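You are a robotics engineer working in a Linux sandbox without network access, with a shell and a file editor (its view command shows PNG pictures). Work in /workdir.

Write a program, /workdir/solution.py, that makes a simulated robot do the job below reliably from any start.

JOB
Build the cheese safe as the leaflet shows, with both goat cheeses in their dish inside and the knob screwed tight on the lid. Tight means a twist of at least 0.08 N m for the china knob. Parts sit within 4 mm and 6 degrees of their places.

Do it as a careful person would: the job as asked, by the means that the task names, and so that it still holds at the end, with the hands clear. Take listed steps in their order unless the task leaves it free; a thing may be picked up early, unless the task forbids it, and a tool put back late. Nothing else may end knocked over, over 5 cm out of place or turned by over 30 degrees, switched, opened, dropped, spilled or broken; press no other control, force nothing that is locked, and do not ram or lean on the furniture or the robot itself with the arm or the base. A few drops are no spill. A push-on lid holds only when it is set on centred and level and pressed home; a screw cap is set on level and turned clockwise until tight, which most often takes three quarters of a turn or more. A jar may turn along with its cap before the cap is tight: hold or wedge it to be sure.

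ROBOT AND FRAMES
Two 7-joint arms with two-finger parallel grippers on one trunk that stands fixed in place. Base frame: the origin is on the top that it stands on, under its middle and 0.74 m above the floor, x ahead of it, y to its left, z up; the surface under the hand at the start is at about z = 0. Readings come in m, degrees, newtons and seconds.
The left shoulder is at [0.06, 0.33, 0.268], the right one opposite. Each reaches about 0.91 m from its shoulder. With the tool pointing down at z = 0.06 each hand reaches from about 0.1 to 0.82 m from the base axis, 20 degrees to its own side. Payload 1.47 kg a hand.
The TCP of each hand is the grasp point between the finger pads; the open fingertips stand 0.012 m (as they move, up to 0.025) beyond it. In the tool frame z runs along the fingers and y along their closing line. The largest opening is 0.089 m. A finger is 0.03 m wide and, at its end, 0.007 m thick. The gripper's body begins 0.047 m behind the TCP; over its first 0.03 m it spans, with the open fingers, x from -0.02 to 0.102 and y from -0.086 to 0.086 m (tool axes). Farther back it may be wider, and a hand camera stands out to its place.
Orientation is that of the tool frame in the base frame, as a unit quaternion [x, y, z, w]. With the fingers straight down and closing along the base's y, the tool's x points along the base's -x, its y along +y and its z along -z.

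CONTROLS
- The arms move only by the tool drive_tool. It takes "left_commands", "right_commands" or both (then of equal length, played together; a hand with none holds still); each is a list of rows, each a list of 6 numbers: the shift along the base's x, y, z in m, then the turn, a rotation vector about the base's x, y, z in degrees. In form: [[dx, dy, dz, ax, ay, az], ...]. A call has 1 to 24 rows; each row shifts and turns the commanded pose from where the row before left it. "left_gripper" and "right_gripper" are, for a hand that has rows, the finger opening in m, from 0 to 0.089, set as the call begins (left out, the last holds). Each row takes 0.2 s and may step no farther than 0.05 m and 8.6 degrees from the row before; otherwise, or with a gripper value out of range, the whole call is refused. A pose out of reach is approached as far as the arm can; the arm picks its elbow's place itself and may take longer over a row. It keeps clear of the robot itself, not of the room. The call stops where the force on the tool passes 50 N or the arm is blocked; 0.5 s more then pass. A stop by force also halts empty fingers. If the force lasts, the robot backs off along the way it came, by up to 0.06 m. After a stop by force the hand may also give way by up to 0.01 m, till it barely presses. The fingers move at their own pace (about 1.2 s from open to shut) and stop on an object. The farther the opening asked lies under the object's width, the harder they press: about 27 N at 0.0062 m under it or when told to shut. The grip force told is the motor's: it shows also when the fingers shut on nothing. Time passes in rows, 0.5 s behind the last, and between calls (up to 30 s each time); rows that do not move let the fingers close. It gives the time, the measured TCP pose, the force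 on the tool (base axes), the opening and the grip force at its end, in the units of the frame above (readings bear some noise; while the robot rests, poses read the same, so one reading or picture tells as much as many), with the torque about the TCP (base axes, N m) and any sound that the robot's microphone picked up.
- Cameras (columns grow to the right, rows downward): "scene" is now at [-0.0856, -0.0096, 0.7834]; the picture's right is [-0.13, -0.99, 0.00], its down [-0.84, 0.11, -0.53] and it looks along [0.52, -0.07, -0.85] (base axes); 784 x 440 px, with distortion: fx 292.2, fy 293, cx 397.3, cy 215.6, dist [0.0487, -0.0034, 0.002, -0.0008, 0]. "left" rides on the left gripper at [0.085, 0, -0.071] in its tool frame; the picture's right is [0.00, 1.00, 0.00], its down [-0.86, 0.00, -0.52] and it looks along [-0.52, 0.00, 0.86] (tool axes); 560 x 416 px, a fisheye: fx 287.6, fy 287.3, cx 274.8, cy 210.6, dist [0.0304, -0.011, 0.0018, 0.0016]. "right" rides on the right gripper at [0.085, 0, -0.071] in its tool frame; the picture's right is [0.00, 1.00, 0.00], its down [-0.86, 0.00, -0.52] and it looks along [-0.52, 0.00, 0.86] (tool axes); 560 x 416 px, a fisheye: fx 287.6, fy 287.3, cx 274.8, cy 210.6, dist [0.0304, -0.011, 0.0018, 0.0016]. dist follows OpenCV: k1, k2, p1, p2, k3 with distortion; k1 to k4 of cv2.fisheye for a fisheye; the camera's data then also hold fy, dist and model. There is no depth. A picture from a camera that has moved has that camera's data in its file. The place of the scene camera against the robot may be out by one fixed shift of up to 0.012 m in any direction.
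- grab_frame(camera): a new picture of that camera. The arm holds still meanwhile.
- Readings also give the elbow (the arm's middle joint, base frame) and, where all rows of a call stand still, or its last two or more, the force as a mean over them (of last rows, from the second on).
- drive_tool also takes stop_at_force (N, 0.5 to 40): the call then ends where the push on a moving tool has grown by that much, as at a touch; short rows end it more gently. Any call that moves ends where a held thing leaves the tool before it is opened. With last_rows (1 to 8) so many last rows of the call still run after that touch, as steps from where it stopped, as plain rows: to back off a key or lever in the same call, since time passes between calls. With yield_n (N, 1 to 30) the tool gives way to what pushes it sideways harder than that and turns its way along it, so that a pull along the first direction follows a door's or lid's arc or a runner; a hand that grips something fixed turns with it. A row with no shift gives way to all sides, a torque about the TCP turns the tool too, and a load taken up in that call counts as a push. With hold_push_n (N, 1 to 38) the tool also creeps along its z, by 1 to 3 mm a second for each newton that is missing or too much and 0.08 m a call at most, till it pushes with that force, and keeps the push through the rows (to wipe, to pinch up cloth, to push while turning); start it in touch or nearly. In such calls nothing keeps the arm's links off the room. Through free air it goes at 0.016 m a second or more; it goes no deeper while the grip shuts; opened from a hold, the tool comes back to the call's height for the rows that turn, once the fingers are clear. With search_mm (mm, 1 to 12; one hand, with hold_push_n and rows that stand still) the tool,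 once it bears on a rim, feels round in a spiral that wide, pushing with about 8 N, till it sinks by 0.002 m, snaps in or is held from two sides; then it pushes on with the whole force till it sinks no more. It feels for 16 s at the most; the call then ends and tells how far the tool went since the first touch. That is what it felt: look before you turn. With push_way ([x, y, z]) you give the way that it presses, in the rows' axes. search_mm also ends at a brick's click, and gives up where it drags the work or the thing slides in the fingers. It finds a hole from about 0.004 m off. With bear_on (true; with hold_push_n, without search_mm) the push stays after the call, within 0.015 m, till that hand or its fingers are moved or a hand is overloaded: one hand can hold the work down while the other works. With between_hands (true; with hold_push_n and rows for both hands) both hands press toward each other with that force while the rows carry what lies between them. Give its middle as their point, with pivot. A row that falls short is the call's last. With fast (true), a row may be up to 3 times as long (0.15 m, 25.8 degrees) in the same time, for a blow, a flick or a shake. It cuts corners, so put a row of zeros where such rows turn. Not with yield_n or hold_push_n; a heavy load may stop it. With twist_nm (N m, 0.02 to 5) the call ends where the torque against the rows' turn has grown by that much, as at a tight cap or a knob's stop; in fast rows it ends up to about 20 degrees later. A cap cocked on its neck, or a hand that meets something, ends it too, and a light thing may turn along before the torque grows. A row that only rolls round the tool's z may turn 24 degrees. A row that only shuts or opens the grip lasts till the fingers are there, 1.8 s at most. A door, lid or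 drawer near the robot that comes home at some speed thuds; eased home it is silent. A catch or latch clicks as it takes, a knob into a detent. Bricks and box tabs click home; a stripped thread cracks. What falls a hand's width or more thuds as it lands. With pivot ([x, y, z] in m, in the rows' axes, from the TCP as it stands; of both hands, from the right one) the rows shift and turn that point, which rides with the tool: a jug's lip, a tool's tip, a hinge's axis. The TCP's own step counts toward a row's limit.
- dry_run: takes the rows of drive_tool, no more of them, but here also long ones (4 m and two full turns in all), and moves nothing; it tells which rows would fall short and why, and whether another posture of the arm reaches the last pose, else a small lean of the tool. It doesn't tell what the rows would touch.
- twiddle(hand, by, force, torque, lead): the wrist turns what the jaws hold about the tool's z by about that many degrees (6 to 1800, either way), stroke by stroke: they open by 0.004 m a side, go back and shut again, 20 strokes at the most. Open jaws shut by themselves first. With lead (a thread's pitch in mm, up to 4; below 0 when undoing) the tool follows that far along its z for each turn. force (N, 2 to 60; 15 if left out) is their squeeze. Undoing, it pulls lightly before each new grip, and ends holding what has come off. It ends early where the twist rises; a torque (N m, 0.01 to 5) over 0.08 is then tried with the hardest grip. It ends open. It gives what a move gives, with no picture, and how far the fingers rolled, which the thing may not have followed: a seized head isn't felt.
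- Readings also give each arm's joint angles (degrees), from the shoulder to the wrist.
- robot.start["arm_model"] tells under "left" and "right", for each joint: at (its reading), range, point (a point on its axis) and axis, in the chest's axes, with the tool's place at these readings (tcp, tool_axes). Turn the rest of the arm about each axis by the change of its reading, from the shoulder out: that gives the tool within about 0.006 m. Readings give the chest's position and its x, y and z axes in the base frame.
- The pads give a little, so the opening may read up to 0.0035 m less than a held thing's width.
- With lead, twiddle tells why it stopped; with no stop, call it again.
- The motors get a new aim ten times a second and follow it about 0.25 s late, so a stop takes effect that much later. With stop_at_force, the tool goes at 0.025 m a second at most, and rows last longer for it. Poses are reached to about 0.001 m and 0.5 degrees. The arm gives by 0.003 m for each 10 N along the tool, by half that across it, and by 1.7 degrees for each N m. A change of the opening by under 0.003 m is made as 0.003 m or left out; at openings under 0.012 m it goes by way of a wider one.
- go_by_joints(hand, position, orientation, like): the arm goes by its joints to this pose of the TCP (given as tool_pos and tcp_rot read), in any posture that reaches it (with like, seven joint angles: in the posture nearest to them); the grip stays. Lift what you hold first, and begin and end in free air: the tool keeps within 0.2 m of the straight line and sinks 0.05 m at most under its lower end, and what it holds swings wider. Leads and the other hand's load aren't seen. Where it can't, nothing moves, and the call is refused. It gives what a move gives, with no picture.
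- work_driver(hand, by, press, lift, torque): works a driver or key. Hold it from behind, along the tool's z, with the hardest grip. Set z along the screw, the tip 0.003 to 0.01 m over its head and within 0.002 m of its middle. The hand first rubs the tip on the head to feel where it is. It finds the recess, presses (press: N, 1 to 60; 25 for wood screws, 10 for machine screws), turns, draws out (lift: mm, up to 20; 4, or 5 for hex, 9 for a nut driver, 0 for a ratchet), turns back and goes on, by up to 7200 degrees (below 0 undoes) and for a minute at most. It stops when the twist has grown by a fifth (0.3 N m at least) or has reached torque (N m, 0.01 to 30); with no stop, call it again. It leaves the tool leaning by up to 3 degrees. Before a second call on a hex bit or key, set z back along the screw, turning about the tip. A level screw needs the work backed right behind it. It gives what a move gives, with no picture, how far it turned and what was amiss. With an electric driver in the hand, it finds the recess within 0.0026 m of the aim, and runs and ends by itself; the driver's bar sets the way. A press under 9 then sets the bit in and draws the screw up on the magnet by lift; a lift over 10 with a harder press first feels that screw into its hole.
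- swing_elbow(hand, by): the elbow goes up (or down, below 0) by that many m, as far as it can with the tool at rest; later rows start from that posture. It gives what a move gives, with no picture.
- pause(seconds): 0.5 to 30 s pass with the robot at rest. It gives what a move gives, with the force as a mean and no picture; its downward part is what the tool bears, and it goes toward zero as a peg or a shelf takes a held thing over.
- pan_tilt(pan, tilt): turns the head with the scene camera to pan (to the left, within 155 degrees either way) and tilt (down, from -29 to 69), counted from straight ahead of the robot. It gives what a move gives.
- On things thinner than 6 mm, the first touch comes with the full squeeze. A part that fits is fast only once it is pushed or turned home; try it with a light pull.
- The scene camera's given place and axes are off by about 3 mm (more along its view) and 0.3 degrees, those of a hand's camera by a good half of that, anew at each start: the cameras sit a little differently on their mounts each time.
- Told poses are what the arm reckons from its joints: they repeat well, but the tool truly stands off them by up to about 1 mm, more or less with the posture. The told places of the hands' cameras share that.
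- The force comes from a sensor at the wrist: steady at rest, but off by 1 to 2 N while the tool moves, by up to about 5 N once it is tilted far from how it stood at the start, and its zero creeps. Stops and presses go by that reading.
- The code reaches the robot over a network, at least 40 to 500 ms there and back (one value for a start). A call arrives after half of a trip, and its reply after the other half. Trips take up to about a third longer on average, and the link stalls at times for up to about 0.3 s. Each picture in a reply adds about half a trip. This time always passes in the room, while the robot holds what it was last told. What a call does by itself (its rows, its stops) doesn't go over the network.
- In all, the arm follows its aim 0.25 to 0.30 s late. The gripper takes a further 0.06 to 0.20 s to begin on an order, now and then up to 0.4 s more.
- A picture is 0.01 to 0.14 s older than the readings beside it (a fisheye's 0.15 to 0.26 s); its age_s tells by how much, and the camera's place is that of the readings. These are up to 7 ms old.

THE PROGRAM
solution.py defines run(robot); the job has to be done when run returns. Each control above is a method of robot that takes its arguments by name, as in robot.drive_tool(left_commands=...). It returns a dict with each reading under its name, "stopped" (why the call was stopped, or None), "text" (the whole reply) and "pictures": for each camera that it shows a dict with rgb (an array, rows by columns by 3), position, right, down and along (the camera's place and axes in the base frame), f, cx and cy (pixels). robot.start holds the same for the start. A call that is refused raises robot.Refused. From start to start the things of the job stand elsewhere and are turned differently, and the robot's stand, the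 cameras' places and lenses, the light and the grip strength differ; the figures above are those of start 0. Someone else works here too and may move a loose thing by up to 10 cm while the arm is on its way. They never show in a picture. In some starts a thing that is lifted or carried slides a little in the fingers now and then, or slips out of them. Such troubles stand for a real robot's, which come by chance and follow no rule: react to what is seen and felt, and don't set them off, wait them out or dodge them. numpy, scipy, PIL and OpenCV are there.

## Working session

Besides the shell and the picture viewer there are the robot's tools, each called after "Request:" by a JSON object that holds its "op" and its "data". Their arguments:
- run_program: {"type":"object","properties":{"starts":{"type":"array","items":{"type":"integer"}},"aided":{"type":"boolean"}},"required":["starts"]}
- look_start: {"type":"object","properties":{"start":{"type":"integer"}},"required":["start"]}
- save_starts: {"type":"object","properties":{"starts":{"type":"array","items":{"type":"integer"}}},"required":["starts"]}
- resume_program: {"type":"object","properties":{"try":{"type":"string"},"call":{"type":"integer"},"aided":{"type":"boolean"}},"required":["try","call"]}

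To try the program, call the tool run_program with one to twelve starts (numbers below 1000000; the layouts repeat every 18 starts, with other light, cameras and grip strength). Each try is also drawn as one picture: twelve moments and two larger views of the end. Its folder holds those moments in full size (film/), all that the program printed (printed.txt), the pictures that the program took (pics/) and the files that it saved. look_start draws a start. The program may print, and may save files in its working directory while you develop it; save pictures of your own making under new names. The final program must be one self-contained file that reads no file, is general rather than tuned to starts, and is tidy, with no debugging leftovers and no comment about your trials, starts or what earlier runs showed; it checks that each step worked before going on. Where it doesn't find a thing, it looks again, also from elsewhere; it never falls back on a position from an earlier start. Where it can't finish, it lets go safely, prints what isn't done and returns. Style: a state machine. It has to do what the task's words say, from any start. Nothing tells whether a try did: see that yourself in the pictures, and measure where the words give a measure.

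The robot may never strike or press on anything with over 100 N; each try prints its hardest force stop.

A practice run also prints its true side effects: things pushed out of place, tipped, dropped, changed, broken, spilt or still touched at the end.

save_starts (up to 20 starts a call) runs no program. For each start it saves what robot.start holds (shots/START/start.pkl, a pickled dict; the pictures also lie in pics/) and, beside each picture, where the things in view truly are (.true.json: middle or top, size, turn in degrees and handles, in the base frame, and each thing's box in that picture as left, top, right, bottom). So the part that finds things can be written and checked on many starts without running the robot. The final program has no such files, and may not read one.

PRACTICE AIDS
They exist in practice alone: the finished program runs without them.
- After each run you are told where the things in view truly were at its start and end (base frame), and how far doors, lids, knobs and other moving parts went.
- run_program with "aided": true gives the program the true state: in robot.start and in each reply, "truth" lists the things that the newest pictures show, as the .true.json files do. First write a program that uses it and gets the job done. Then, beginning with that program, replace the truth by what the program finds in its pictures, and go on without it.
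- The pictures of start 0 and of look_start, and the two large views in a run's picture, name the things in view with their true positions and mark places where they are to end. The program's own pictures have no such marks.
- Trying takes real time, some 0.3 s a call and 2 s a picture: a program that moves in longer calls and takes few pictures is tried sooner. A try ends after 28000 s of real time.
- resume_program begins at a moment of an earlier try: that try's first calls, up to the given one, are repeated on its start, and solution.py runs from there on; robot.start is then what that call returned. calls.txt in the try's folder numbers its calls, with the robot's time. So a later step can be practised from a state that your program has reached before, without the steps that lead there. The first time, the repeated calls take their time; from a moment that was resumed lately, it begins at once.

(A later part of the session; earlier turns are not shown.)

```bash
cd /workdir && cat dev/src/c_vision.py dev/src/e_search.py
```

```text
# ---------------------------------------------------------------- seeing

class Picture:
    """A hand camera's fisheye picture, with the tool's pose and the camera's mount on it."""

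    def __init__(self, data, tool, mount, opening):
        self.rgb = np.asarray(data["rgb"], np.float32)
        self.logarithm = np.log(cv2.GaussianBlur(self.rgb, (0, 0), 0.7) + 25)
        self.focal, self.middle = np.array([data["f"], data["fy"]]), np.array([data["cx"], data["cy"]])
        self.lens = [*data["dist"][::-1], 1]
        rows, columns = np.indices(self.rgb.shape[:2])
        inside = np.hypot(columns - self.middle[0], rows - self.middle[1]) < 1.04 * self.focal[0]
        inside &= rows - self.middle[1] < np.where(abs(columns - self.middle[0]) < 14, 0.645, 0.57) * self.focal[1]
        self.field = np.pad(np.uint8(inside[6:-6, 6:-6]), 6)
        self.tool, self.opening, self.pads = tool, opening, placed(tool, finger_boxes(opening)[::3], -0.3 * MM)
        self.set_mount(mount)

    def set_mount(self, mount):
        """Notes where the camera sits, and which part of its field the fingers leave clear."""
        self.mount, self.clear = mount, self.field.copy()
        self.set_pose(self.tool @ mount)
        for finger in placed(self.tool, finger_boxes(self.opening), 1.5 * MM):
            shadow = cv2.convexHull(self.project(corners([finger])).astype(np.int32))
            cv2.fillConvexPoly(self.clear, shadow, 0)

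    def set_pose(self, pose):
        self.pose, self.eye = pose, pose[:3, 3]

    def from_pose(self, pose):
        other = copy.copy(self)
        other.set_pose(pose)
        return other

    def remounted(self, mount):
        other = copy.copy(self)
        other.set_mount(mount)
        return other

    def in_hand(self):
        """The picture for a look at what the fingers hold: that lies before them, not behind."""
        other = copy.copy(self)
        other.clear = self.field
        return other

    def project(self, points):
        local = (points - self.eye) @ self.pose[:3, :3]
        radius = np.hypot(local[..., 0], local[..., 1]) + 1e-12
        angle = np.minimum(np.arctan2(radius, local[..., 2]), 1.5)
        bent = angle * np.polyval(self.lens, angle * angle)
        return local[..., :2] * (bent / radius)[..., None] * self.focal + self.middle

    def shows(self, pixels):
        return sample(self.clear, pixels, cv2.INTER_NEAREST) > 0

    def edges(self, shape, pose, blinds):
        """The shape's visible edge points and directions, in its own frame."""
        points, tangents = shape.outline(pose, self)
        if not len(points):
            return points, tangents
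        world = apply(pose, points)
        seen = self.shows(self.project(world)[None])[0] & ~hidden(self.eye, world, blinds)
        return points[seen], tangents[seen]

    def across(self, pose, points, tangents):
        """Where edge points fall in the picture, and the direction across the edge there."""
        pixels = self.project(apply(pose, points))
        along = unit(self.project(apply(pose, points + tangents * MM)) - pixels)
        return pixels, along[:, ::-1] * (1, -1)


def sample(image, pixels, interpolation=cv2.INTER_LINEAR):
    return cv2.remap(image, pixels.astype(np.float32), None, interpolation)


def trace(picture, shape, pose, blinds, reach):
    """Seeks each edge point within some pixels across its edge: points, pixels, normals, weights."""
    points, tangents = picture.edges(shape, pose, blinds)
    if not len(points):
        return points, np.zeros((0, 2)), np.zeros((0, 2)), np.zeros(0)
    pixels, normals = picture.across(pose, points, tangents)
    steps = np.arange(-reach - 1, reach + 1.1, 0.5)
    lines = pixels[:, None] + steps[:, None] * normals[:, None]
    along = (normals[:, ::-1] * (1, -1))[:, None]
    profile = sum(sample(picture.rgb, lines + k * along, cv2.INTER_CUBIC) for k in (-1, 0, 1)) / 3
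    slope = np.linalg.norm(profile[:, 2:] - profile[:, :-2], axis=2)
    before, middle, after, steps = slope[:, :-2], slope[:, 1:-1], slope[:, 2:], steps[2:-2]
    merit = ((middle >= before) & (middle >= after)) * np.sqrt(middle) * np.exp(-0.5 * (steps / reach) ** 2)
    best = np.arange(len(points)), merit.argmax(1)
    bend = before[best] - 2 * middle[best] + after[best] - 1e-6
    offsets = steps[best[1]] + 0.25 * np.clip((before[best] - after[best]) / bend, -1, 1)
    weights = (merit[best] > 0) * np.clip(middle[best] / 20, 0, 1) ** 2
    return points, pixels + offsets[:, None] * normals, normals, weights


def agreement(shape, pose, pictures, blinds=(), ways=None):
    """The share of the shape's visible edge that the pictures show at this pose; None if it is hidden.

    Half of it is for the edges that lie across one way (the worst of those given, else of the thing's
    axes), so that the ends of a thing count as much as its long sides.
    """
    scores, shares = [], []
    for picture in pictures:
        points, pixels, normals, weights = trace(picture, shape, pose, blinds, 3)
        points = apply(pose, points)
        meant = picture.project(points)
        scores += list(weights * np.exp(-(((meant - pixels) * normals).sum(1) / 0.8) ** 2))
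        shares.append([(unit(picture.project(points + way * MM) - meant) * normals).sum(1) ** 2 + 1e-9
                       for way in ways or pose[:3, :3].T])
    if len(scores) < 25:
        return None
    return (np.mean(scores) + min(np.average(scores, weights=share) for share in np.hstack(shares))) / 2


def fit(shape, pose, pictures, doubt, blinds=(), about=None, reaches=(5, 3, 2, 1.5), mount_doubt=()):
    """Moves a pose till the shape's edges lie on those in the pictures.

    The doubts (mm and degrees, in the thing's axes or those of about) say how far off the pose may be.
    With mount_doubt (in the tool's axes) the camera's mount is fitted too, and is given with the pose.
    """
    about = pose if about is None else about
    doubt, own = np.r_[doubt, mount_doubt] + 1e-4, inverse(about) @ pose
    change = np.zeros(len(doubt))

    def state(change):
        views = [p.from_pose(p.tool @ nudge(change[6:]) @ p.mount) if mount_doubt else p for p in pictures]
        return about @ nudge(change[:6]) @ own, views

    def misses(change, traces):
        now, views = state(change)
        return np.concatenate([((view.project(apply(now, points)) - pixels) * normals).sum(1)
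                               for view, (points, pixels, normals, _) in zip(views, traces)])

    for reach in reaches:
        now, views = state(change)
        traces = [trace(view, shape, now, blinds, reach) for view in views]
        strength = np.concatenate([found[3] for found in traces])
        miss = misses(change, traces)
        slopes = np.stack([misses(change + step, traces) - miss for step in 0.01 * np.eye(len(doubt))], 1) / 0.01
        step = np.zeros(len(doubt))
        for power in (0.5, 1, 1):
            weights = strength / (1 + ((miss + slopes @ step) / (0.25 * reach)) ** 2) ** power
            normal = slopes.T @ (slopes * weights[:, None]) + np.diag(doubt ** -2)
            step = -np.linalg.solve(normal, slopes.T @ (weights * miss) + change / doubt ** 2)
        change += step
    pose = state(change)[0]
    return (pose, nudge(change[6:]) @ pictures[0].mount) if mount_doubt else pose


def fit_edge_on(shape, pose, picture):
    """Moves a held panel in its own plane till its corners and joints lie on marks in the picture."""
    image, end = cv2.blur(picture.logarithm, (5, 1)), shape.hull[:, 0].max() / MM
    before, after = np.roll(image, 2, 0) - image, np.roll(image, -2, 0) - image
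    steps = np.linalg.norm(cv2.Sobel(image, -1, 0, 1), axis=2)
    lines = 2 * (np.minimum(abs(before), abs(after)) * (before * after > 0)).sum(2)
    steps, lines = (marks / (maximum_filter1d(marks, 5, 0) + 0.25) for marks in (steps, lines))
    green = image @ np.float32([-1, 2, -1])
    green = cv2.blur(np.clip((green - np.median(green) - 0.06) / 0.12, 0, 1), (1, 5))
    over, under = np.roll(green, 5, 0), np.roll(green, -5, 0)
    inner = 0.5 + 0.5 * np.minimum(over, under)
    maps = {"near end": steps * np.maximum(under - over, 0), "far end": steps * np.maximum(over - under, 0),
            "corner": 0.6 * maximum_filter1d(steps * inner, 5, 0), "joint": lines * inner}

    spots = [(side * along, 0, height) for along in (end, end - 13) for side in (-1, 1) for height in (0, 95)]
    spots, joints = apply(pose, np.array(spots) * MM), np.arange(8) >= 4
    seen = ~hidden(picture.eye, spots, placed(pose, shape.boxes, -0.05 * MM))
    rows = picture.project(spots[seen])[:, 1]
    x, z, pitch = np.meshgrid(np.arange(-6, 6.1, 0.25), np.arange(-8, 26, 0.5), np.arange(-12, 12.1, 0.25))
    cos, sin = np.cos(np.radians(pitch)), np.sin(np.radians(pitch))
    merit = -0.15 * np.sqrt(np.abs(x) / 2 + np.abs(z) / 5 + np.abs(pitch) / 2)
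    for (a, b, c), row, joint in zip(apply(inverse(picture.tool), spots[seen]), rows, joints[seen]):
        name = "joint" if joint else "near end" if row == rows.min() else "far end" if row == rows.max() else "corner"
        local = np.stack([a * cos + c * sin + x * MM, np.full(x.shape, b), c * cos - a * sin + z * MM], -1)
        pixels = picture.project(apply(picture.tool, local)).reshape(len(x), -1, 2)
        merit += sample(maps[name] * picture.clear, pixels).reshape(x.shape)
    best = np.unravel_index(merit.argmax(), merit.shape)
    return picture.tool @ nudge((x[best], 0, z[best], 0, pitch[best], 0)) @ inverse(picture.tool) @ pose


def fit_held(shape, pose, picture, roll):
    """Finds a held thing that may have slid or turned in the fingers; roll is the doubt about its turn."""
    pictures, fits = [picture.in_hand()], [(0.2, pose)]
    for slide in (0, -3, 3, 6, 9, 12, 15, 18, 21, 24, 27):
        guess = shift(z=-slide * MM) @ pose
        for doubt, reaches in (((0.1, 0.5, 1.5, 0, 0, 0), (5, 3)), ((1, 0.5, 1, 0.3, 1, roll), (5, 3, 2, 1.5))):
            guess = fit(shape, guess, pictures, doubt, picture.pads, picture.tool, reaches)
        score = agreement(shape, guess, pictures, picture.pads, [UP]) or 0
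        fits.append((score - 0.02 * min(apart(pose, guess)[0] / MM, 3), guess))
    return max(fits, key=lambda entry: entry[0])[1]


def notches(pose, pictures, blinds):
    """For each side of a standing post, how unlike the plain middle of its top the spot of a groove looks."""
    spots = np.array([(x, y, 115) for x in (6.5, 8) for y in (-2, 0, 2)] + [(0, 0, 115)]) * MM
    points = np.array([apply(pose @ turn(z=angle), spots) for angle in (0, 90, 180, 270)])
    contrasts = [np.zeros(4)]
    for picture in pictures:
        pixels = picture.project(points)
        if picture.shows(pixels).all() and not hidden(picture.eye, points.reshape(-1, 3), blinds).any():
            colours = sample(picture.logarithm, pixels)
            contrasts.append(np.tanh(2 * np.linalg.norm(colours[:, :-1] - colours[:, -1:], axis=2)).mean(1))
    return np.sum(contrasts, 0) / max(len(contrasts) - 1, 1)


class Overview:
    """The edges of several pictures, laid over each other on level planes."""

    CELL, DIRECTIONS = 2 * MM, 12
    XS, YS = np.arange(-0.04, 0.70, CELL), np.arange(-0.66, 0.62, CELL)

    def __init__(self, pictures):
        self.pictures, self.planes = pictures, {}

    def plane(self, height):
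        """One map of edge strength for each direction across an edge."""
        level = round(height / 0.004)
        if level not in self.planes:
            grid = np.stack(np.broadcast_arrays(self.XS[:, None], self.YS, level * 0.004), -1)
            angles = np.linspace(0, np.pi, self.DIRECTIONS, endpoint=False)
            total, views = np.zeros((self.DIRECTIONS, *grid.shape[:2]), np.float32), 0.1
            for picture in self.pictures:
                pixels = picture.project(grid)
                flat = sample(picture.logarithm, pixels)
                dx, dy = cv2.Sobel(flat, -1, 0, 1, scale=0.25), cv2.Sobel(flat, -1, 1, 0, scale=0.25)
                xx, xy, yy = (np.einsum("ijk,ijk->ij", a, b) for a, b in ((dx, dx), (dx, dy), (dy, dy)))
                weight = np.float32(picture.shows(pixels) * unit(picture.eye - grid)[..., 2] ** 4)
                weight *= weight > 0.15
                strength = (xx + yy) / (xx + yy + 0.12 ** 2)
                for k, angle in enumerate(np.float32(2 * angles)):
                    match = ((xx - yy) * np.cos(angle) + 2 * xy * np.sin(angle)) / (xx + yy + 1e-9)
                    total[k] += weight * cv2.dilate(strength * np.maximum(match, 0) ** 3, np.ones((3, 3)))
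                views = views + weight
            self.planes[level] = np.float16(total / views)
        return np.float32(self.planes[level])

    def guesses(self, shape, rest, period, count):
        """The likeliest poses of a thing that rests like this, turned about the vertical."""
        above = self.pictures[0].from_pose(shift(z=0.5) @ DOWN)
        points, tangents = shape.outline(rest, above)
        points, tangents = apply(rest, points), tangents @ rest[:3, :3].T
        top = np.flatnonzero(points[:, 2] > points[:, 2].max() - 4 * MM)
        top = top[np.linspace(0, len(top) - 1, min(len(top), 48)).astype(int)]
        points, tangents = points[top], tangents[top]
        size = np.hypot(points[:, 0], points[:, 1]).max() / self.CELL
        border, maps = int(size) + 2, self.plane(points[:, 2].mean())
        rows, columns = maps.shape[1:]
        maps = np.pad(maps, ((0, 0), (border, border), (border, border)))
        best, best_yaw = np.zeros((rows, columns), np.float32), np.zeros((rows, columns))
        for yaw in np.linspace(0, period, int(np.radians(period) * size / 2) + 1, endpoint=False):
            cells = np.round(apply(turn(z=yaw), points)[:, :2] / self.CELL).astype(int) + border
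            angles = np.arctan2(tangents[:, 1], tangents[:, 0]) + np.radians(yaw + 90)
            score = np.zeros((rows, columns), np.float32)
            for (i, j), k in zip(cells, np.round(angles / np.pi * self.DIRECTIONS).astype(int)):
                score += maps[k % self.DIRECTIONS, i:i + rows, j:j + columns]
            np.copyto(best_yaw, yaw, where=score > best)
            np.maximum(best, score, out=best)
        poses = []
        for _ in range(count):
            i, j = np.unravel_index(best.argmax(), best.shape)
            poses.append(shift(self.XS[i], self.YS[j]) @ turn(z=best_yaw[i, j]) @ rest)
            cv2.circle(best, (int(j), int(i)), 8, 0, -1)
        return poses


def frame_points(panel):
    """Points along the middle of a panel's four bars."""
    bars = loop(rectangle(np.ptp(panel.hull[:, 0]) / MM - 13, 82, 0, 47.5), 0)
    return np.vstack([np.linspace(start, end, 10, endpoint=False) for start, end in bars])[:, (0, 2, 1)] * MM


def green_guesses(panel, pictures, known, count):
    """The likeliest poses of a panel in any attitude, going by the green that the known ones do not explain."""
    cell, origin, size = 5 * MM, np.array([-0.04, -0.62, -0.01]), (150, 250, 44)
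    grid = np.float32(origin) + cell * np.indices(size, np.float32).reshape(3, size[0], -1).transpose(1, 2, 0)
    votes = np.zeros(grid.shape[:2], np.float32)
    for picture in pictures:
        red, green, blue = picture.logarithm.transpose(2, 0, 1)
        evidence = np.clip(np.minimum(green - (red + blue) / 2, green - red + 0.1) / 0.08 - 0.8, -0.5, 1)
        for shape, pose in known:
            outline = picture.project(apply(pose, frame_points(shape))).astype(np.int32)
            cv2.polylines(evidence, [outline], True, 0, int(2 + 4.4 / np.linalg.norm(pose[:3, 3] - picture.eye)))
        evidence = cv2.blur(evidence * picture.clear, (3, 3))
        votes += np.vstack([sample(evidence, picture.project(part)) for part in np.split(grid, 10)])
    votes = gaussian_filter(np.maximum(votes, 0).reshape(size), 0.7)

    def merits(rotations, positions):
        spots = (points @ rotations.as_matrix().transpose(0, 2, 1) + positions[:, None] - origin) / cell
        return np.sqrt(map_coordinates(votes, spots.transpose(2, 0, 1), order=1)).mean(1)

    chance, points = np.random.default_rng(0), frame_points(panel)
    middle, points = points.mean(0), points - points.mean(0)
    rotations = Rotation.from_quat(chance.normal(size=(30000, 4)))
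    positions = (chance.choice(grid.reshape(-1, 3)[np.argsort(votes, None)[-500:]], len(rotations))
                 - rotations.apply(chance.choice(points, len(rotations))))
    best = np.argsort(-merits(rotations, positions))[:600]
    quaternions, positions, scores = rotations[best].as_quat(), positions[best], np.zeros(len(best))
    for spread in np.geomspace(10 * MM, 0.5 * MM, 200):
        turned = Rotation.from_rotvec(chance.normal(0, spread / 0.05, positions.shape)) * Rotation.from_quat(quaternions)
        shifted = chance.normal(positions, spread)
        better = (trial := merits(turned, shifted)) > scores
        quaternions[better], positions[better], scores[better] = turned.as_quat()[better], shifted[better], trial[better]
    poses = []
    for k in np.argsort(-scores):
        if len(poses) < count and all(np.linalg.norm(positions[k] - apply(pose, middle)) > 4 * MM for pose in poses):
            poses.append(frame(positions[k], Rotation.from_quat(quaternions[k]).as_matrix()) @ shift(*-middle))
    return poses


# ---------------------------------------------------------------- finding things

PLAINLY_SEEN = 0.43         # the agreement at which a thing is found without a wider search
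SEEN = 0.33                 # the least at which it counts as found
STILL_THERE = 0.22          # the same for a thing that is known to be there
GONE = 0.16                 # under this a thing is plainly not there


def measure(world, thing, pictures, doubt=(4, 4, 1.5), lean=None, reaches=(5, 3, 2, 1.5)):
    """Fits a thing to the pictures; lean is the doubt about its lean. Gives its pose and agreement."""
    kind, blinds = thing.kind, world.blinds(thing)
    if kind is POST and thing.place is not None:
        return measure_lean(world, thing, pictures)
    if lean is None:
        lean = 3 * (askew(thing.pose) > 1)
    spin = 3 if kind.period or abs(thing.pose[2, 2]) < 0.999 else 0
    doubt = (*doubt[:2], max(doubt[2], lean / 2), lean, lean, spin)
    pose = fit(kind.shape, thing.pose, pictures, doubt, blinds, frame(thing.middle()), reaches)
    if kind is POST and tilt(pose) < 10:
        sides = notches(pose, pictures, blinds)
        pairs = sides + np.roll(sides, -1) + (0.3, 0, 0, 0)
        pose = pose @ turn(z=90 * pairs.argmax())
    return pose, agreement(kind.shape, pose, pictures, blinds)


def measure_lean(world, post, pictures):
    """The same for a post that stands in its mortise, where it can only wobble."""
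    upright, blinds, fits = world.pose_of(post.place), world.blinds(post), []
    for start in (frame(upright[:3, 3], post.pose[:3, :3]), upright):
        pose = fit(POST.shape, start, pictures, (0.5, 0.5, 0.3, 1.5, 1.5, 1.5), blinds, reaches=(8, 5, 3, 2, 1.5))
        score = agreement(POST.shape, pose, pictures, blinds)
        if score is None:
            return post.pose, None
        fits.append((pose, score * near(pose, upright, 3, 6.5)))
    return max(fits, key=lambda entry: entry[1])


def attitudes(thing):
    """Other ways in which a thing at this spot may stand, lie or lean, each with the doubt about its lean."""
    kind = thing.kind
    if kind.period:
        return [(thing.pose, 12)] * (kind not in ON_TABLE) + [(thing.pose @ ON_END, 0)] * (kind is SHORT_PANEL)
    found = []
    for rest in kind.rests:
        upright = abs(rest[2, 2]) > 0.999
        for bearing in range(0, 360, 360 if upright else 30 if abs(rest[2, 2]) < 0.5 else 60):
            pose = turn(z=bearing) @ rest
            found.append((frame(thing.middle() - Thing(kind, pose).middle()) @ pose, 0 if upright else 12))
    return found


def settle(world, thing, pictures):
    """Gives a thing the attitude that best explains the pictures, and tells its agreement."""
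    kind, best, agreed = thing.kind, (-1, thing.pose), 0
    for pose, lean in [(thing.pose, 0)] + attitudes(thing):
        trial = Thing(kind, pose)
        for _ in range(2 if lean else 1):
            trial.pose, score = measure(world, trial, pictures, lean=lean)
        if score and world.is_plausible(trial):
            best = max(best, (score - 0.1 * (lean > 0), trial.pose), key=lambda entry: entry[0])
            agreed = max(agreed, score)
    thing.pose = best[1]
    if not kind.period and 1 < tilt(thing.pose) < 179:
        bearing = np.degrees(np.arctan2(thing.pose[1, 2], thing.pose[0, 2]))
        thing.pose = frame(thing.pose[:3, 3]) @ turn(z=bearing) @ turn(y=tilt(thing.pose))
    over = min((thing.heights().min() - level for level in world.levels(kind)), key=abs)
    if askew(thing.pose) < 0.1 and (abs(over) < 4 * MM or kind in ON_TABLE):
        thing.pose = shift(z=-over) @ thing.pose
        thing.pose = measure(world, thing, pictures, (2, 2, 0))[0]
    return agreed


def candidates(world, kind, overview, rests, levels):
    """Poses in which the pictures may show a thing of this kind that rests like this."""
    solid, poses = world.boxes() + TABLE + world.leaflet, []
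    for rest, level in product(rests, levels):
        rest = shift(z=level - Thing(kind, rest).heights().min()) @ rest
        poses += overview.guesses(kind.shape, rest, kind.period, 3 * kind.count + 6)
    return [pose for pose in poses if -12 * MM < gap(Thing(kind, pose).boxes(), solid) < 15 * MM]


def seek(world, kind, pictures, poses, least=SEEN):
    """Adds to the world the missing things of a kind that the pictures show near these poses."""
    fits, shortlist = [measure(world, Thing(kind, pose), pictures) for pose in poses], []
    for pose, _ in sorted(fits, key=lambda entry: -(entry[1] or 0) * (1 + world.is_plausible(Thing(kind, entry[0])))):
        if all(apart(pose, other.pose)[0] > 4 * MM for other in shortlist):
            shortlist.append(Thing(kind, pose))
    scores = [(settle(world, thing, pictures), thing) for thing in shortlist[:2 * kind.count + 3]]
    for score, thing in sorted(scores, key=lambda entry: -entry[0]):
        if score >= least and kind in world.missing() and world.is_plausible(thing):
            world.things.append(thing)


def find_base(pictures):
    """The base's pose, or None if the pictures do not show it."""
    bare = World()
    seek(bare, BASE, pictures, candidates(bare, BASE, Overview(pictures), BASE.rests, (0,)))
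    return bare.things[0].pose if bare.things else None


def take_stock(world, pictures):
    """Checks the known things against the pictures, and seeks those that have gone or are unknown."""
    for thing in [thing for kind in KINDS for thing in world.all(kind) if thing.place is None or kind is POST]:
        pose, score = measure(world, thing, pictures, (4, 4, 0))
        if score is None or score >= STILL_THERE:
            world.move(thing, thing.pose if score is None else pose)
        elif thing.kind is BASE and (pose := find_base(pictures)) is not None:
            world.move(thing, BASE.likeness(pose, thing.pose))
        elif thing.place is None and thing.kind is not BASE:
            world.forget(thing)
    overview = Overview(pictures)
    for kind in world.missing():
        poses = candidates(world, kind, overview, kind.rests[:1], world.levels(kind)[:2])
        seek(world, kind, pictures, poses, {BOARD: STILL_THERE, BASE: SEEN}.get(kind, PLAINLY_SEEN))
        world.fence()
    for kind in [kind for kind in world.missing() if kind not in ON_TABLE and world.all(BASE)]:
        poses = candidates(world, kind, overview, kind.rests if kind.period else kind.rests[:1], world.levels(kind))
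        if kind in PANELS:
            known = [(thing.kind.shape, thing.pose) for thing in world.things if thing.kind in PANELS]
            poses += green_guesses(kind.shape, pictures, known, 4)
            poses = [pose @ shift(y=aside * MM) for pose in poses for aside in (-4, 0, 4)]
        seek(world, kind, pictures, poses + [world.pose_of(place) for place in world.open_places(kind)])


def mount_by_fingers(pictures):
    """Where a camera truly sits on its hand, going by where it shows the wide open fingers."""
    mount, fingers = pictures[0].mount, fingers_shape()
    views = [picture.in_hand().from_pose(mount) for picture in pictures]
    fits = [fit(fingers, nudge((*start, 0, 0, 0)), views, (2, 2, 2, 0, 0, 0))
            for start in product((-2, 2), (-1, 1), (-2, 2))]
    scores = [agreement(fingers, pose, views) or 0 for pose in fits]
    return inverse(fits[np.argmax(scores)]) @ mount if max(scores) > 0.5 else mount


def mount_by_base(base, pictures):
    """How a camera is truly turned on its hand, going by views of the base from several sides."""
    pose, mount = fit(BASE.shape, base, pictures, (5, 5, 0, 0, 0, 2), reaches=(8, 5, 3, 2, 1.5, 1.5),
                      mount_doubt=(0.3,) * 6)
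    score = agreement(BASE.shape, pose, [picture.remounted(mount) for picture in pictures]) or 0
    return mount if score >= SEEN and near(mount, pictures[0].mount, 4, 1.2) else pictures[0].mount
```

```bash
cd /workdir && cat dev/src/d_world.py dev/src/f_arm.py
```

```text
# ---------------------------------------------------------------- the parts and their places

@dataclass(eq=False)
class Kind:
    """A kind of thing, and how it is held and put in. Measures are in mm and degrees."""
    name: str
    shape: object
    count: int
    period: int             # it looks the same after this turn about its axis; 0 if it is round
    rests: tuple            # how it may stand or lie, the usual way first
    flip: object = None     # a turn upside down that leaves it looking the same
    ways: int = 180         # the turn from one way of gripping it to the next
    pinch: float = 0        # where the pads bear, above its foot
    reach: float = 0        # how far the fingertips go beyond that
    width: float = 0        # its width between the pads
    closing: float = 0      # the opening to ask for to hold it
    depth: float = 0        # how far it sinks into its place
    play: float = 0         # how far it can shift in its place
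    slack: float = 4        # how far off its place it may look, sitting there
    aslant: float = 180     # how far it, and the hand on it, may lean when it is taken to be put in
    holder: list = ()       # what holds it on its board

    def turns(self, pose):
        return [pose @ turn(z=angle) for angle in range(0, 360, self.period or 30)]

    def flips(self, pose):
        return [pose] if self.flip is None else [pose, pose @ self.flip]

    def likeness(self, pose, other):
        """Of the poses that cannot be told from this one, the one that is turned most like the other."""
        poses = [turned for flipped in self.flips(pose) for turned in self.turns(flipped)]
        if not self.period:
            poses = [flipped @ turn(z=heading(inverse(flipped) @ other)) for flipped in self.flips(pose)]
        return min(poses, key=lambda candidate: apart(candidate, other)[1])


BOARD = Kind("board", board_shape(), 2, 180, (STANDING,))
BASE = Kind("base", base_shape(), 1, 180, (STANDING,))
DISH = Kind("dish", dish_shape(), 1, 180, (STANDING,),
            pinch=11, reach=4, width=56, closing=50, depth=5, play=3)
CHEESE = Kind("cheese", cheese_shape(), 2, 0, (STANDING, turn(y=25), turn(y=80)), shift(z=34 * MM) @ OVERTURNED,
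              ways=30, pinch=17, reach=7, width=44, closing=41.8, depth=7, play=6)
POST = Kind("post", post_shape(), 4, 360, (STANDING, turn(x=90), turn(x=-90)),
            shift(z=115 * MM) @ turn(z=90) @ OVERTURNED,
            ways=90, pinch=88, reach=12, width=20, closing=12, depth=20, play=1, slack=7, aslant=15, holder=SOCKET)
LONG_PANEL, SHORT_PANEL = (
    Kind(name, panel_shape(length), 2, 180, (STANDING, ON_END), shift(z=95 * MM) @ OVERTURNED,
         pinch=83, reach=14, width=6, closing=0, depth=95, play=1, slack=5, aslant=15, holder=CLIP)
    for name, length in (("long panel", 138), ("short panel", 98)))
LID = Kind("lid", lid_shape(), 1, 180, (STANDING,),
           ways=30, pinch=23, reach=5, width=6, closing=0, depth=8, play=2, holder=RAILS)
KNOB = Kind("knob", knob_shape(), 1, 0, (STANDING, OVERTURNED, turn(y=75), turn(y=105)),
            ways=30, pinch=22, reach=8, width=30, closing=24, depth=4.7, play=3, aslant=0)

KINDS = (BOARD, BASE, LID, DISH, LONG_PANEL, SHORT_PANEL, POST, CHEESE, KNOB)
ON_TABLE, PANELS = (BOARD, BASE), (LONG_PANEL, SHORT_PANEL)
THREAD = 7.3 * MM           # the knob's place is where it sits on the stud; screwing takes it this far down


@dataclass
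class Place:
    kind: Kind
    pose: np.ndarray        # in the base's frame
    supports: tuple = ()    # the places of the parts that hold it; none where the base does


# In the leaflet's order.
PLACES = ([Place(DISH, nudge((0, 0, 21, 0, 0, 0)))]
          + [Place(CHEESE, nudge((x, 0, 30, 0, 0, 0)), (0,)) for x in (-28, 28)]
          + [Place(POST, nudge((x, y, 6, 0, 0, 90 * k))) for k, (x, y) in enumerate(MORTISES)]
          + [Place(LONG_PANEL, nudge((0, y, 26, 0, 0, 0)), posts) for y, posts in ((-55, (3, 4)), (55, (5, 6)))]
          + [Place(SHORT_PANEL, nudge((x, 0, 26, 0, 0, 90)), posts) for x, posts in ((-75, (3, 6)), (75, (4, 5)))]
          + [Place(LID, nudge((0, 0, 114, 0, 0, 0)), (3, 4, 5, 6)), Place(KNOB, shift(z=130 * MM + THREAD), (11,))])

SHOULDERS = {"left": np.array([0.06, 0.33]), "right": np.array([0.06, -0.33])}
TABLE = [box((300, 0, -50), (2000, 2000, 100))]
TRUNK = drum(100, 0, 400) + [column for x, y in SHOULDERS.values()
                             for column in placed(shift(x, y), drum(126, 0, 15) + drum(110, 0, 400))]


@dataclass(eq=False)
class Thing:
    kind: Kind
    pose: np.ndarray
    place: int = None       # its index in PLACES, once it sits there
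    holders: tuple = ()     # the boxes of the empty holders on a board

    def boxes(self, margin=0.0):
        return placed(self.pose, [*self.kind.shape.boxes, *self.holders], margin)

    def middle(self):
        own = self.kind.shape.hull
        return apply(self.pose, (own.min(0) + own.max(0)) / 2)

    def heights(self):
        return apply(self.pose, self.kind.shape.hull)[:, 2]


class World:
    """What is known of the things on the table."""

    def __init__(self):
        self.things, self.leaflet, self.far_side, self.ends = [], [], [], []

    def without(self, *things):
        other = copy.copy(self)
        other.things = [known for known in self.things if known not in things]
        return other

    def forget(self, thing):
        self.things = self.without(thing).things

    def all(self, kind):
        return [thing for thing in self.things if thing.kind is kind]

    def missing(self):
        return [kind for kind in KINDS if len(self.all(kind)) < kind.count]

    def at(self, place):
        return next((thing for thing in self.things if thing.place == place), None)

    def open_places(self, *kinds):
        return [k for k, place in enumerate(PLACES) if not self.at(k) and place.kind in (kinds or KINDS)]

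    def supports(self, place):
        """The things that hold a part in this place."""
        things = [self.at(other) for other in PLACES[place].supports]
        return things if things and all(things) else self.all(BASE)

    def pose_of(self, place, height=0):
        """Where a place is, going by the things that hold a part there; posts count so many mm over its foot."""
        things, pose = self.supports(place), PLACES[place].pose
        if things[0].kind is BASE:
            return things[0].pose @ pose
        if len(things) == 1:
            return things[0].pose @ inverse(PLACES[things[0].place].pose) @ pose
        seen, meant = self.posts_at(place, height)
        angle = np.angle(np.vdot(meant - meant.mean(), seen))
        origin = seen.mean() - meant.mean() * np.exp(1j * angle)
        return shift(origin.real, origin.imag) @ turn(z=np.degrees(angle)) @ pose

    def posts_at(self, place, height):
        """Where the posts round a place are and where the leaflet has them, as complex numbers; they may lean."""
        posts = self.supports(place)
        level = (PLACES[place].pose[2, 3] + height * MM - PLACES[posts[0].place].pose[2, 3]) * UP
        return (np.array([complex(*apply(post.pose, level)[:2]) for post in posts]),
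                np.array([complex(*PLACES[post.place].pose[:2, 3]) for post in posts]))

    def assign(self, thing):
        """Notes in which place a thing sits, if in any."""
        kind, thing.place = thing.kind, None
        for place in self.open_places(kind):
            goal = self.pose_of(place, 0.7 * kind.depth)
            pose = kind.likeness(thing.pose, goal)
            if near(shift(z=np.clip(goal[2, 3] - pose[2, 3], 0, THREAD * (kind is KNOB))) @ pose, goal, kind.slack, 6):
                thing.pose, thing.place = pose, place

    def levels(self, kind):
        """The heights at which a thing may rest, the usual two first."""
        if kind in ON_TABLE:
            return [0]
        tops = [thing.heights().max() for thing in self.all(BASE)]
        tops += [thing.pose[2, 3] + 16 * MM for thing in self.all(LID) if kind is KNOB]
        tops += [self.at(3).heights().max()] if self.at(3) and kind in (LID, *PANELS) else []
        return [22 * MM] * (kind is LID) + [10 * MM, 0] + tops

    def boxes(self, *without):
        return [own for thing in self.things if thing not in without for own in thing.boxes()]

    def obstacles(self, load=None):
        """What a hand with this load keeps off; it goes behind the boards only for a thing that has fallen there."""
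        fallen_there = load is not None and load.place is None and gap(load.boxes(), self.far_side) < 0
        return self.boxes(load) + self.leaflet + self.ends + ([] if fallen_there else self.far_side)

    def is_plausible(self, thing):
        """Whether a newly seen thing sits in a place, or rests on something and cuts into nothing."""
        if thing.kind in ON_TABLE:
            return gap(placed(shift(z=-thing.pose[2, 3]), thing.boxes()), self.boxes()) > -4 * MM
        if gap(thing.boxes(), self.leaflet) < -15 * MM:
            return False
        trial = copy.copy(thing)
        if self.all(BASE):
            self.assign(trial)
        contact = gap(thing.boxes(), self.boxes() + TABLE)
        flush = [other for other in self.things if other.kind in PANELS and gap(thing.boxes(), other.boxes()) < -2 * MM]
        return trial.place is not None or (-5 * MM < contact < (15 if thing.kind is LID else 4) * MM and not flush)

    def blinds(self, thing):
        """What may hide this thing's edges; a standing post has its foot in a holder or a mortise."""
        boxes = [own for other in self.things if other is not thing and other.kind not in (BOARD, BASE, DISH)
                 for own in other.boxes(0.5 * MM)]
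        if thing.kind is POST and abs(thing.pose[2, 2]) > 0.98:
            boxes += placed(shift(*thing.middle() - 48 * MM * UP), [box((0, 0, 0), (36, 36, 26))])
        return boxes

    def move(self, thing, pose):
        """Notes a thing's new pose; the base takes along all that sits in it."""
        if thing.kind is BASE:
            for other in self.things:
                if other.place is not None:
                    other.pose = pose @ inverse(thing.pose) @ other.pose
        thing.pose = pose

    def note_holder(self, thing):
        """A part that is taken off a board, standing, leaves its holder there."""
        footing = shift(*thing.middle()[:2]) @ turn(z=heading(thing.pose))
        for board in self.all(BOARD):
            if abs(thing.pose[2, 2]) > 0.999 and gap(placed(footing, thing.kind.holder), board.boxes()[:1]) < MM:
                board.holders += tuple(placed(inverse(board.pose) @ footing, thing.kind.holder))

    def fence(self):
        """Notes the table's ends, its far side with other things on it, and the leaflet behind the lid's board."""
        if self.leaflet or BOARD in self.missing() or LID in self.missing():
            return
        board = min(self.all(BOARD), key=lambda thing: apart(thing.pose, self.all(LID)[0].pose)[0])
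        edge = BOARD.likeness(board.pose, STANDING) @ shift(0.165)
        middles = sorted(board.pose[1, 3] for board in self.all(BOARD))
        self.ends = [box((300, y / MM + out, -5), (2000, 200, 10)) for y, out in zip(middles, (-390, 390))]
        self.far_side = placed(edge, [box((150, 0, 35), (300, 1200, 70))])
        self.leaflet = placed(edge @ turn(y=15), [box((100, -70, 150), (200, 500, 300))])


# ---------------------------------------------------------------- an arm

def camera_pose(data):
    axes = np.array([data["right"], data["down"], data["along"]]).T
    return frame(data["position"], Rotation.from_matrix(axes).as_matrix())


class Arm:
    """One arm: where it is told to be (aim), where it is (pose), and what it feels and sees."""

    STILL = np.zeros(6)

    def __init__(self, robot, side):
        self.robot, self.side, self.shoulder = robot, side, SHOULDERS[side]
        self.outward = np.sign(self.shoulder[1])
        self.call(robot.pause, seconds=0.5)
        self.aim, self.parked, self.calibrated, self.beyond = self.pose, False, False, []
        data = robot.grab_frame(camera=side)["pictures"][side]
        self.told_mount = self.mount = inverse(self.pose) @ camera_pose(data)

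    def call(self, control, **arguments):
        try:
            reply = control(**arguments)
        except self.robot.Refused as refusal:
            raise Trouble(f"a move was refused ({refusal})") from refusal
        rotation = Rotation.from_quat(reply[f"{self.side}_tcp_rot"]).as_matrix()
        self.pose = frame(reply[f"{self.side}_tool_pos"], rotation)
        self.lift = reply[f"{self.side}_force"][2]
        self.width, self.squeeze = reply[f"{self.side}_grip_width"], reply[f"{self.side}_grasp_force"]
        return reply

    def look(self):
        data = self.robot.grab_frame(camera=self.side)["pictures"][self.side]
        self.pose = camera_pose(data) @ inverse(self.told_mount)
        return Picture(data, self.pose, self.mount, self.width)

    def drive(self, rows, opening=None, guard=None):
        """Plays rows. With a guard (N) it may end at a touch, and tells whether it did."""
        options = {} if guard is None else {"stop_at_force": guard}
        if opening is not None:
            options[f"{self.side}_gripper"] = float(opening * MM)
        self.parked = False
        for first in range(0, len(rows), 24):
            batch = np.array(rows[first:first + 24])
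            reply = self.call(self.robot.drive_tool, **{f"{self.side}_commands": batch.tolist()}, **options)
            if reply["stopped"]:
                self.aim = self.pose
                if "left the tool" in reply["stopped"]:
                    raise Slipped(reply["stopped"])
                if guard is None:
                    raise Trouble(reply["stopped"])
                return True
            for row in batch:
                self.aim = moved(self.aim, row)
            if not near(self.pose, self.aim, *((2, 1.5) if "out of reach" in reply["text"] else (12, 6))):
                self.beyond.append(self.aim)
                self.aim = self.pose
                raise OutOfReach(f"the {self.side} hand did not get where it was sent")
        return False

    def follow(self, poses, step=30, rest=3, **options):
        """Goes through the poses in steps of so many mm, and comes to rest."""
        rows = []
        for start, end in zip([self.aim, *poses], poses):
            distance, angle = apart(start, end)
            count = int(np.ceil(max(distance / (step * MM), angle / 8.4) - 1e-3))
            rows += [difference(start, end) / max(count, 1)] * count
        return self.drive(rows + [self.STILL] * rest, **options)

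    def steer(self, pose, **options):
        """Goes to a pose in free air and makes up for what it misses it by; tells whether it touched something."""
        for _ in range(3):
            if self.follow([pose], **options):
                return True
            self.aim = moved(self.aim, 0.7 * difference(self.aim, self.pose))
            if near(self.pose, pose, 1, 0.5):
                break
        return False

    def grip(self, opening):
        for _ in range(2):
            with suppress(Slipped):
                return self.drive([self.STILL] * 2, opening)

    def feel(self, distance, limit):
        """Goes down so many mm, one at a time, till the tool is borne up by that force."""
        for _ in range(round(distance)):
            if self.lift > limit:
                break
            self.drive([np.array([0, 0, -MM, 0, 0, 0]), self.STILL])

    def reaches(self, poses):
        rows = [difference(start, end).tolist() for start, end in zip([self.aim, *poses], poses)]
        try:
            return "fall short" not in self.robot.dry_run(**{f"{self.side}_commands": rows})["text"]
        except self.robot.Refused:
            return False

    def unwind(self, pose):
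        """Goes by its joints to a pose in free air, into its plain posture."""
        self.call(self.robot.go_by_joints, hand=self.side, position=pose[:3, 3].tolist(),
                  orientation=Rotation.from_matrix(pose[:3, :3]).as_quat().tolist(),
                  like=[float(-self.outward * self.polar(pose)[1]), 0, 0, 100, 0, 80, 0])
        self.aim = pose

    def prepare(self, pose):
        """Makes sure that it can go on to a pose nearby, if need be in another posture."""
        if not self.reaches([pose]):
            self.unwind(self.aim)
            if not self.reaches([pose]):
                self.beyond.append(pose)
                raise OutOfReach(f"the {self.side} hand cannot reach its goal")

    def twiddle(self, **arguments):
        reply = self.call(self.robot.twiddle, hand=self.side, **arguments)
        self.aim = self.pose
        return reply

    def polar(self, pose):
        """A tool pose as radius and bearing from the shoulder, height, yaw from that bearing, and lean."""
        x, y = pose[:2, 3] - self.shoulder
        bearing = np.degrees(np.arctan2(y, x))
        lean = unit(np.cross(pose[:3, 2], UP)) * (180 - tilt(pose))
        yaw = heading(turn(*-lean) @ pose @ DOWN)
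        return np.r_[np.hypot(x, y), bearing, pose[2, 3], (yaw - bearing) % 360, apply(turn(z=-yaw), lean)[:2]]

    def unpolar(self, radius, bearing, height, yaw=180, *lean):
        return shift(*self.shoulder, height) @ turn(z=bearing) @ shift(radius) @ turn(z=yaw) @ turn(*lean) @ DOWN
```

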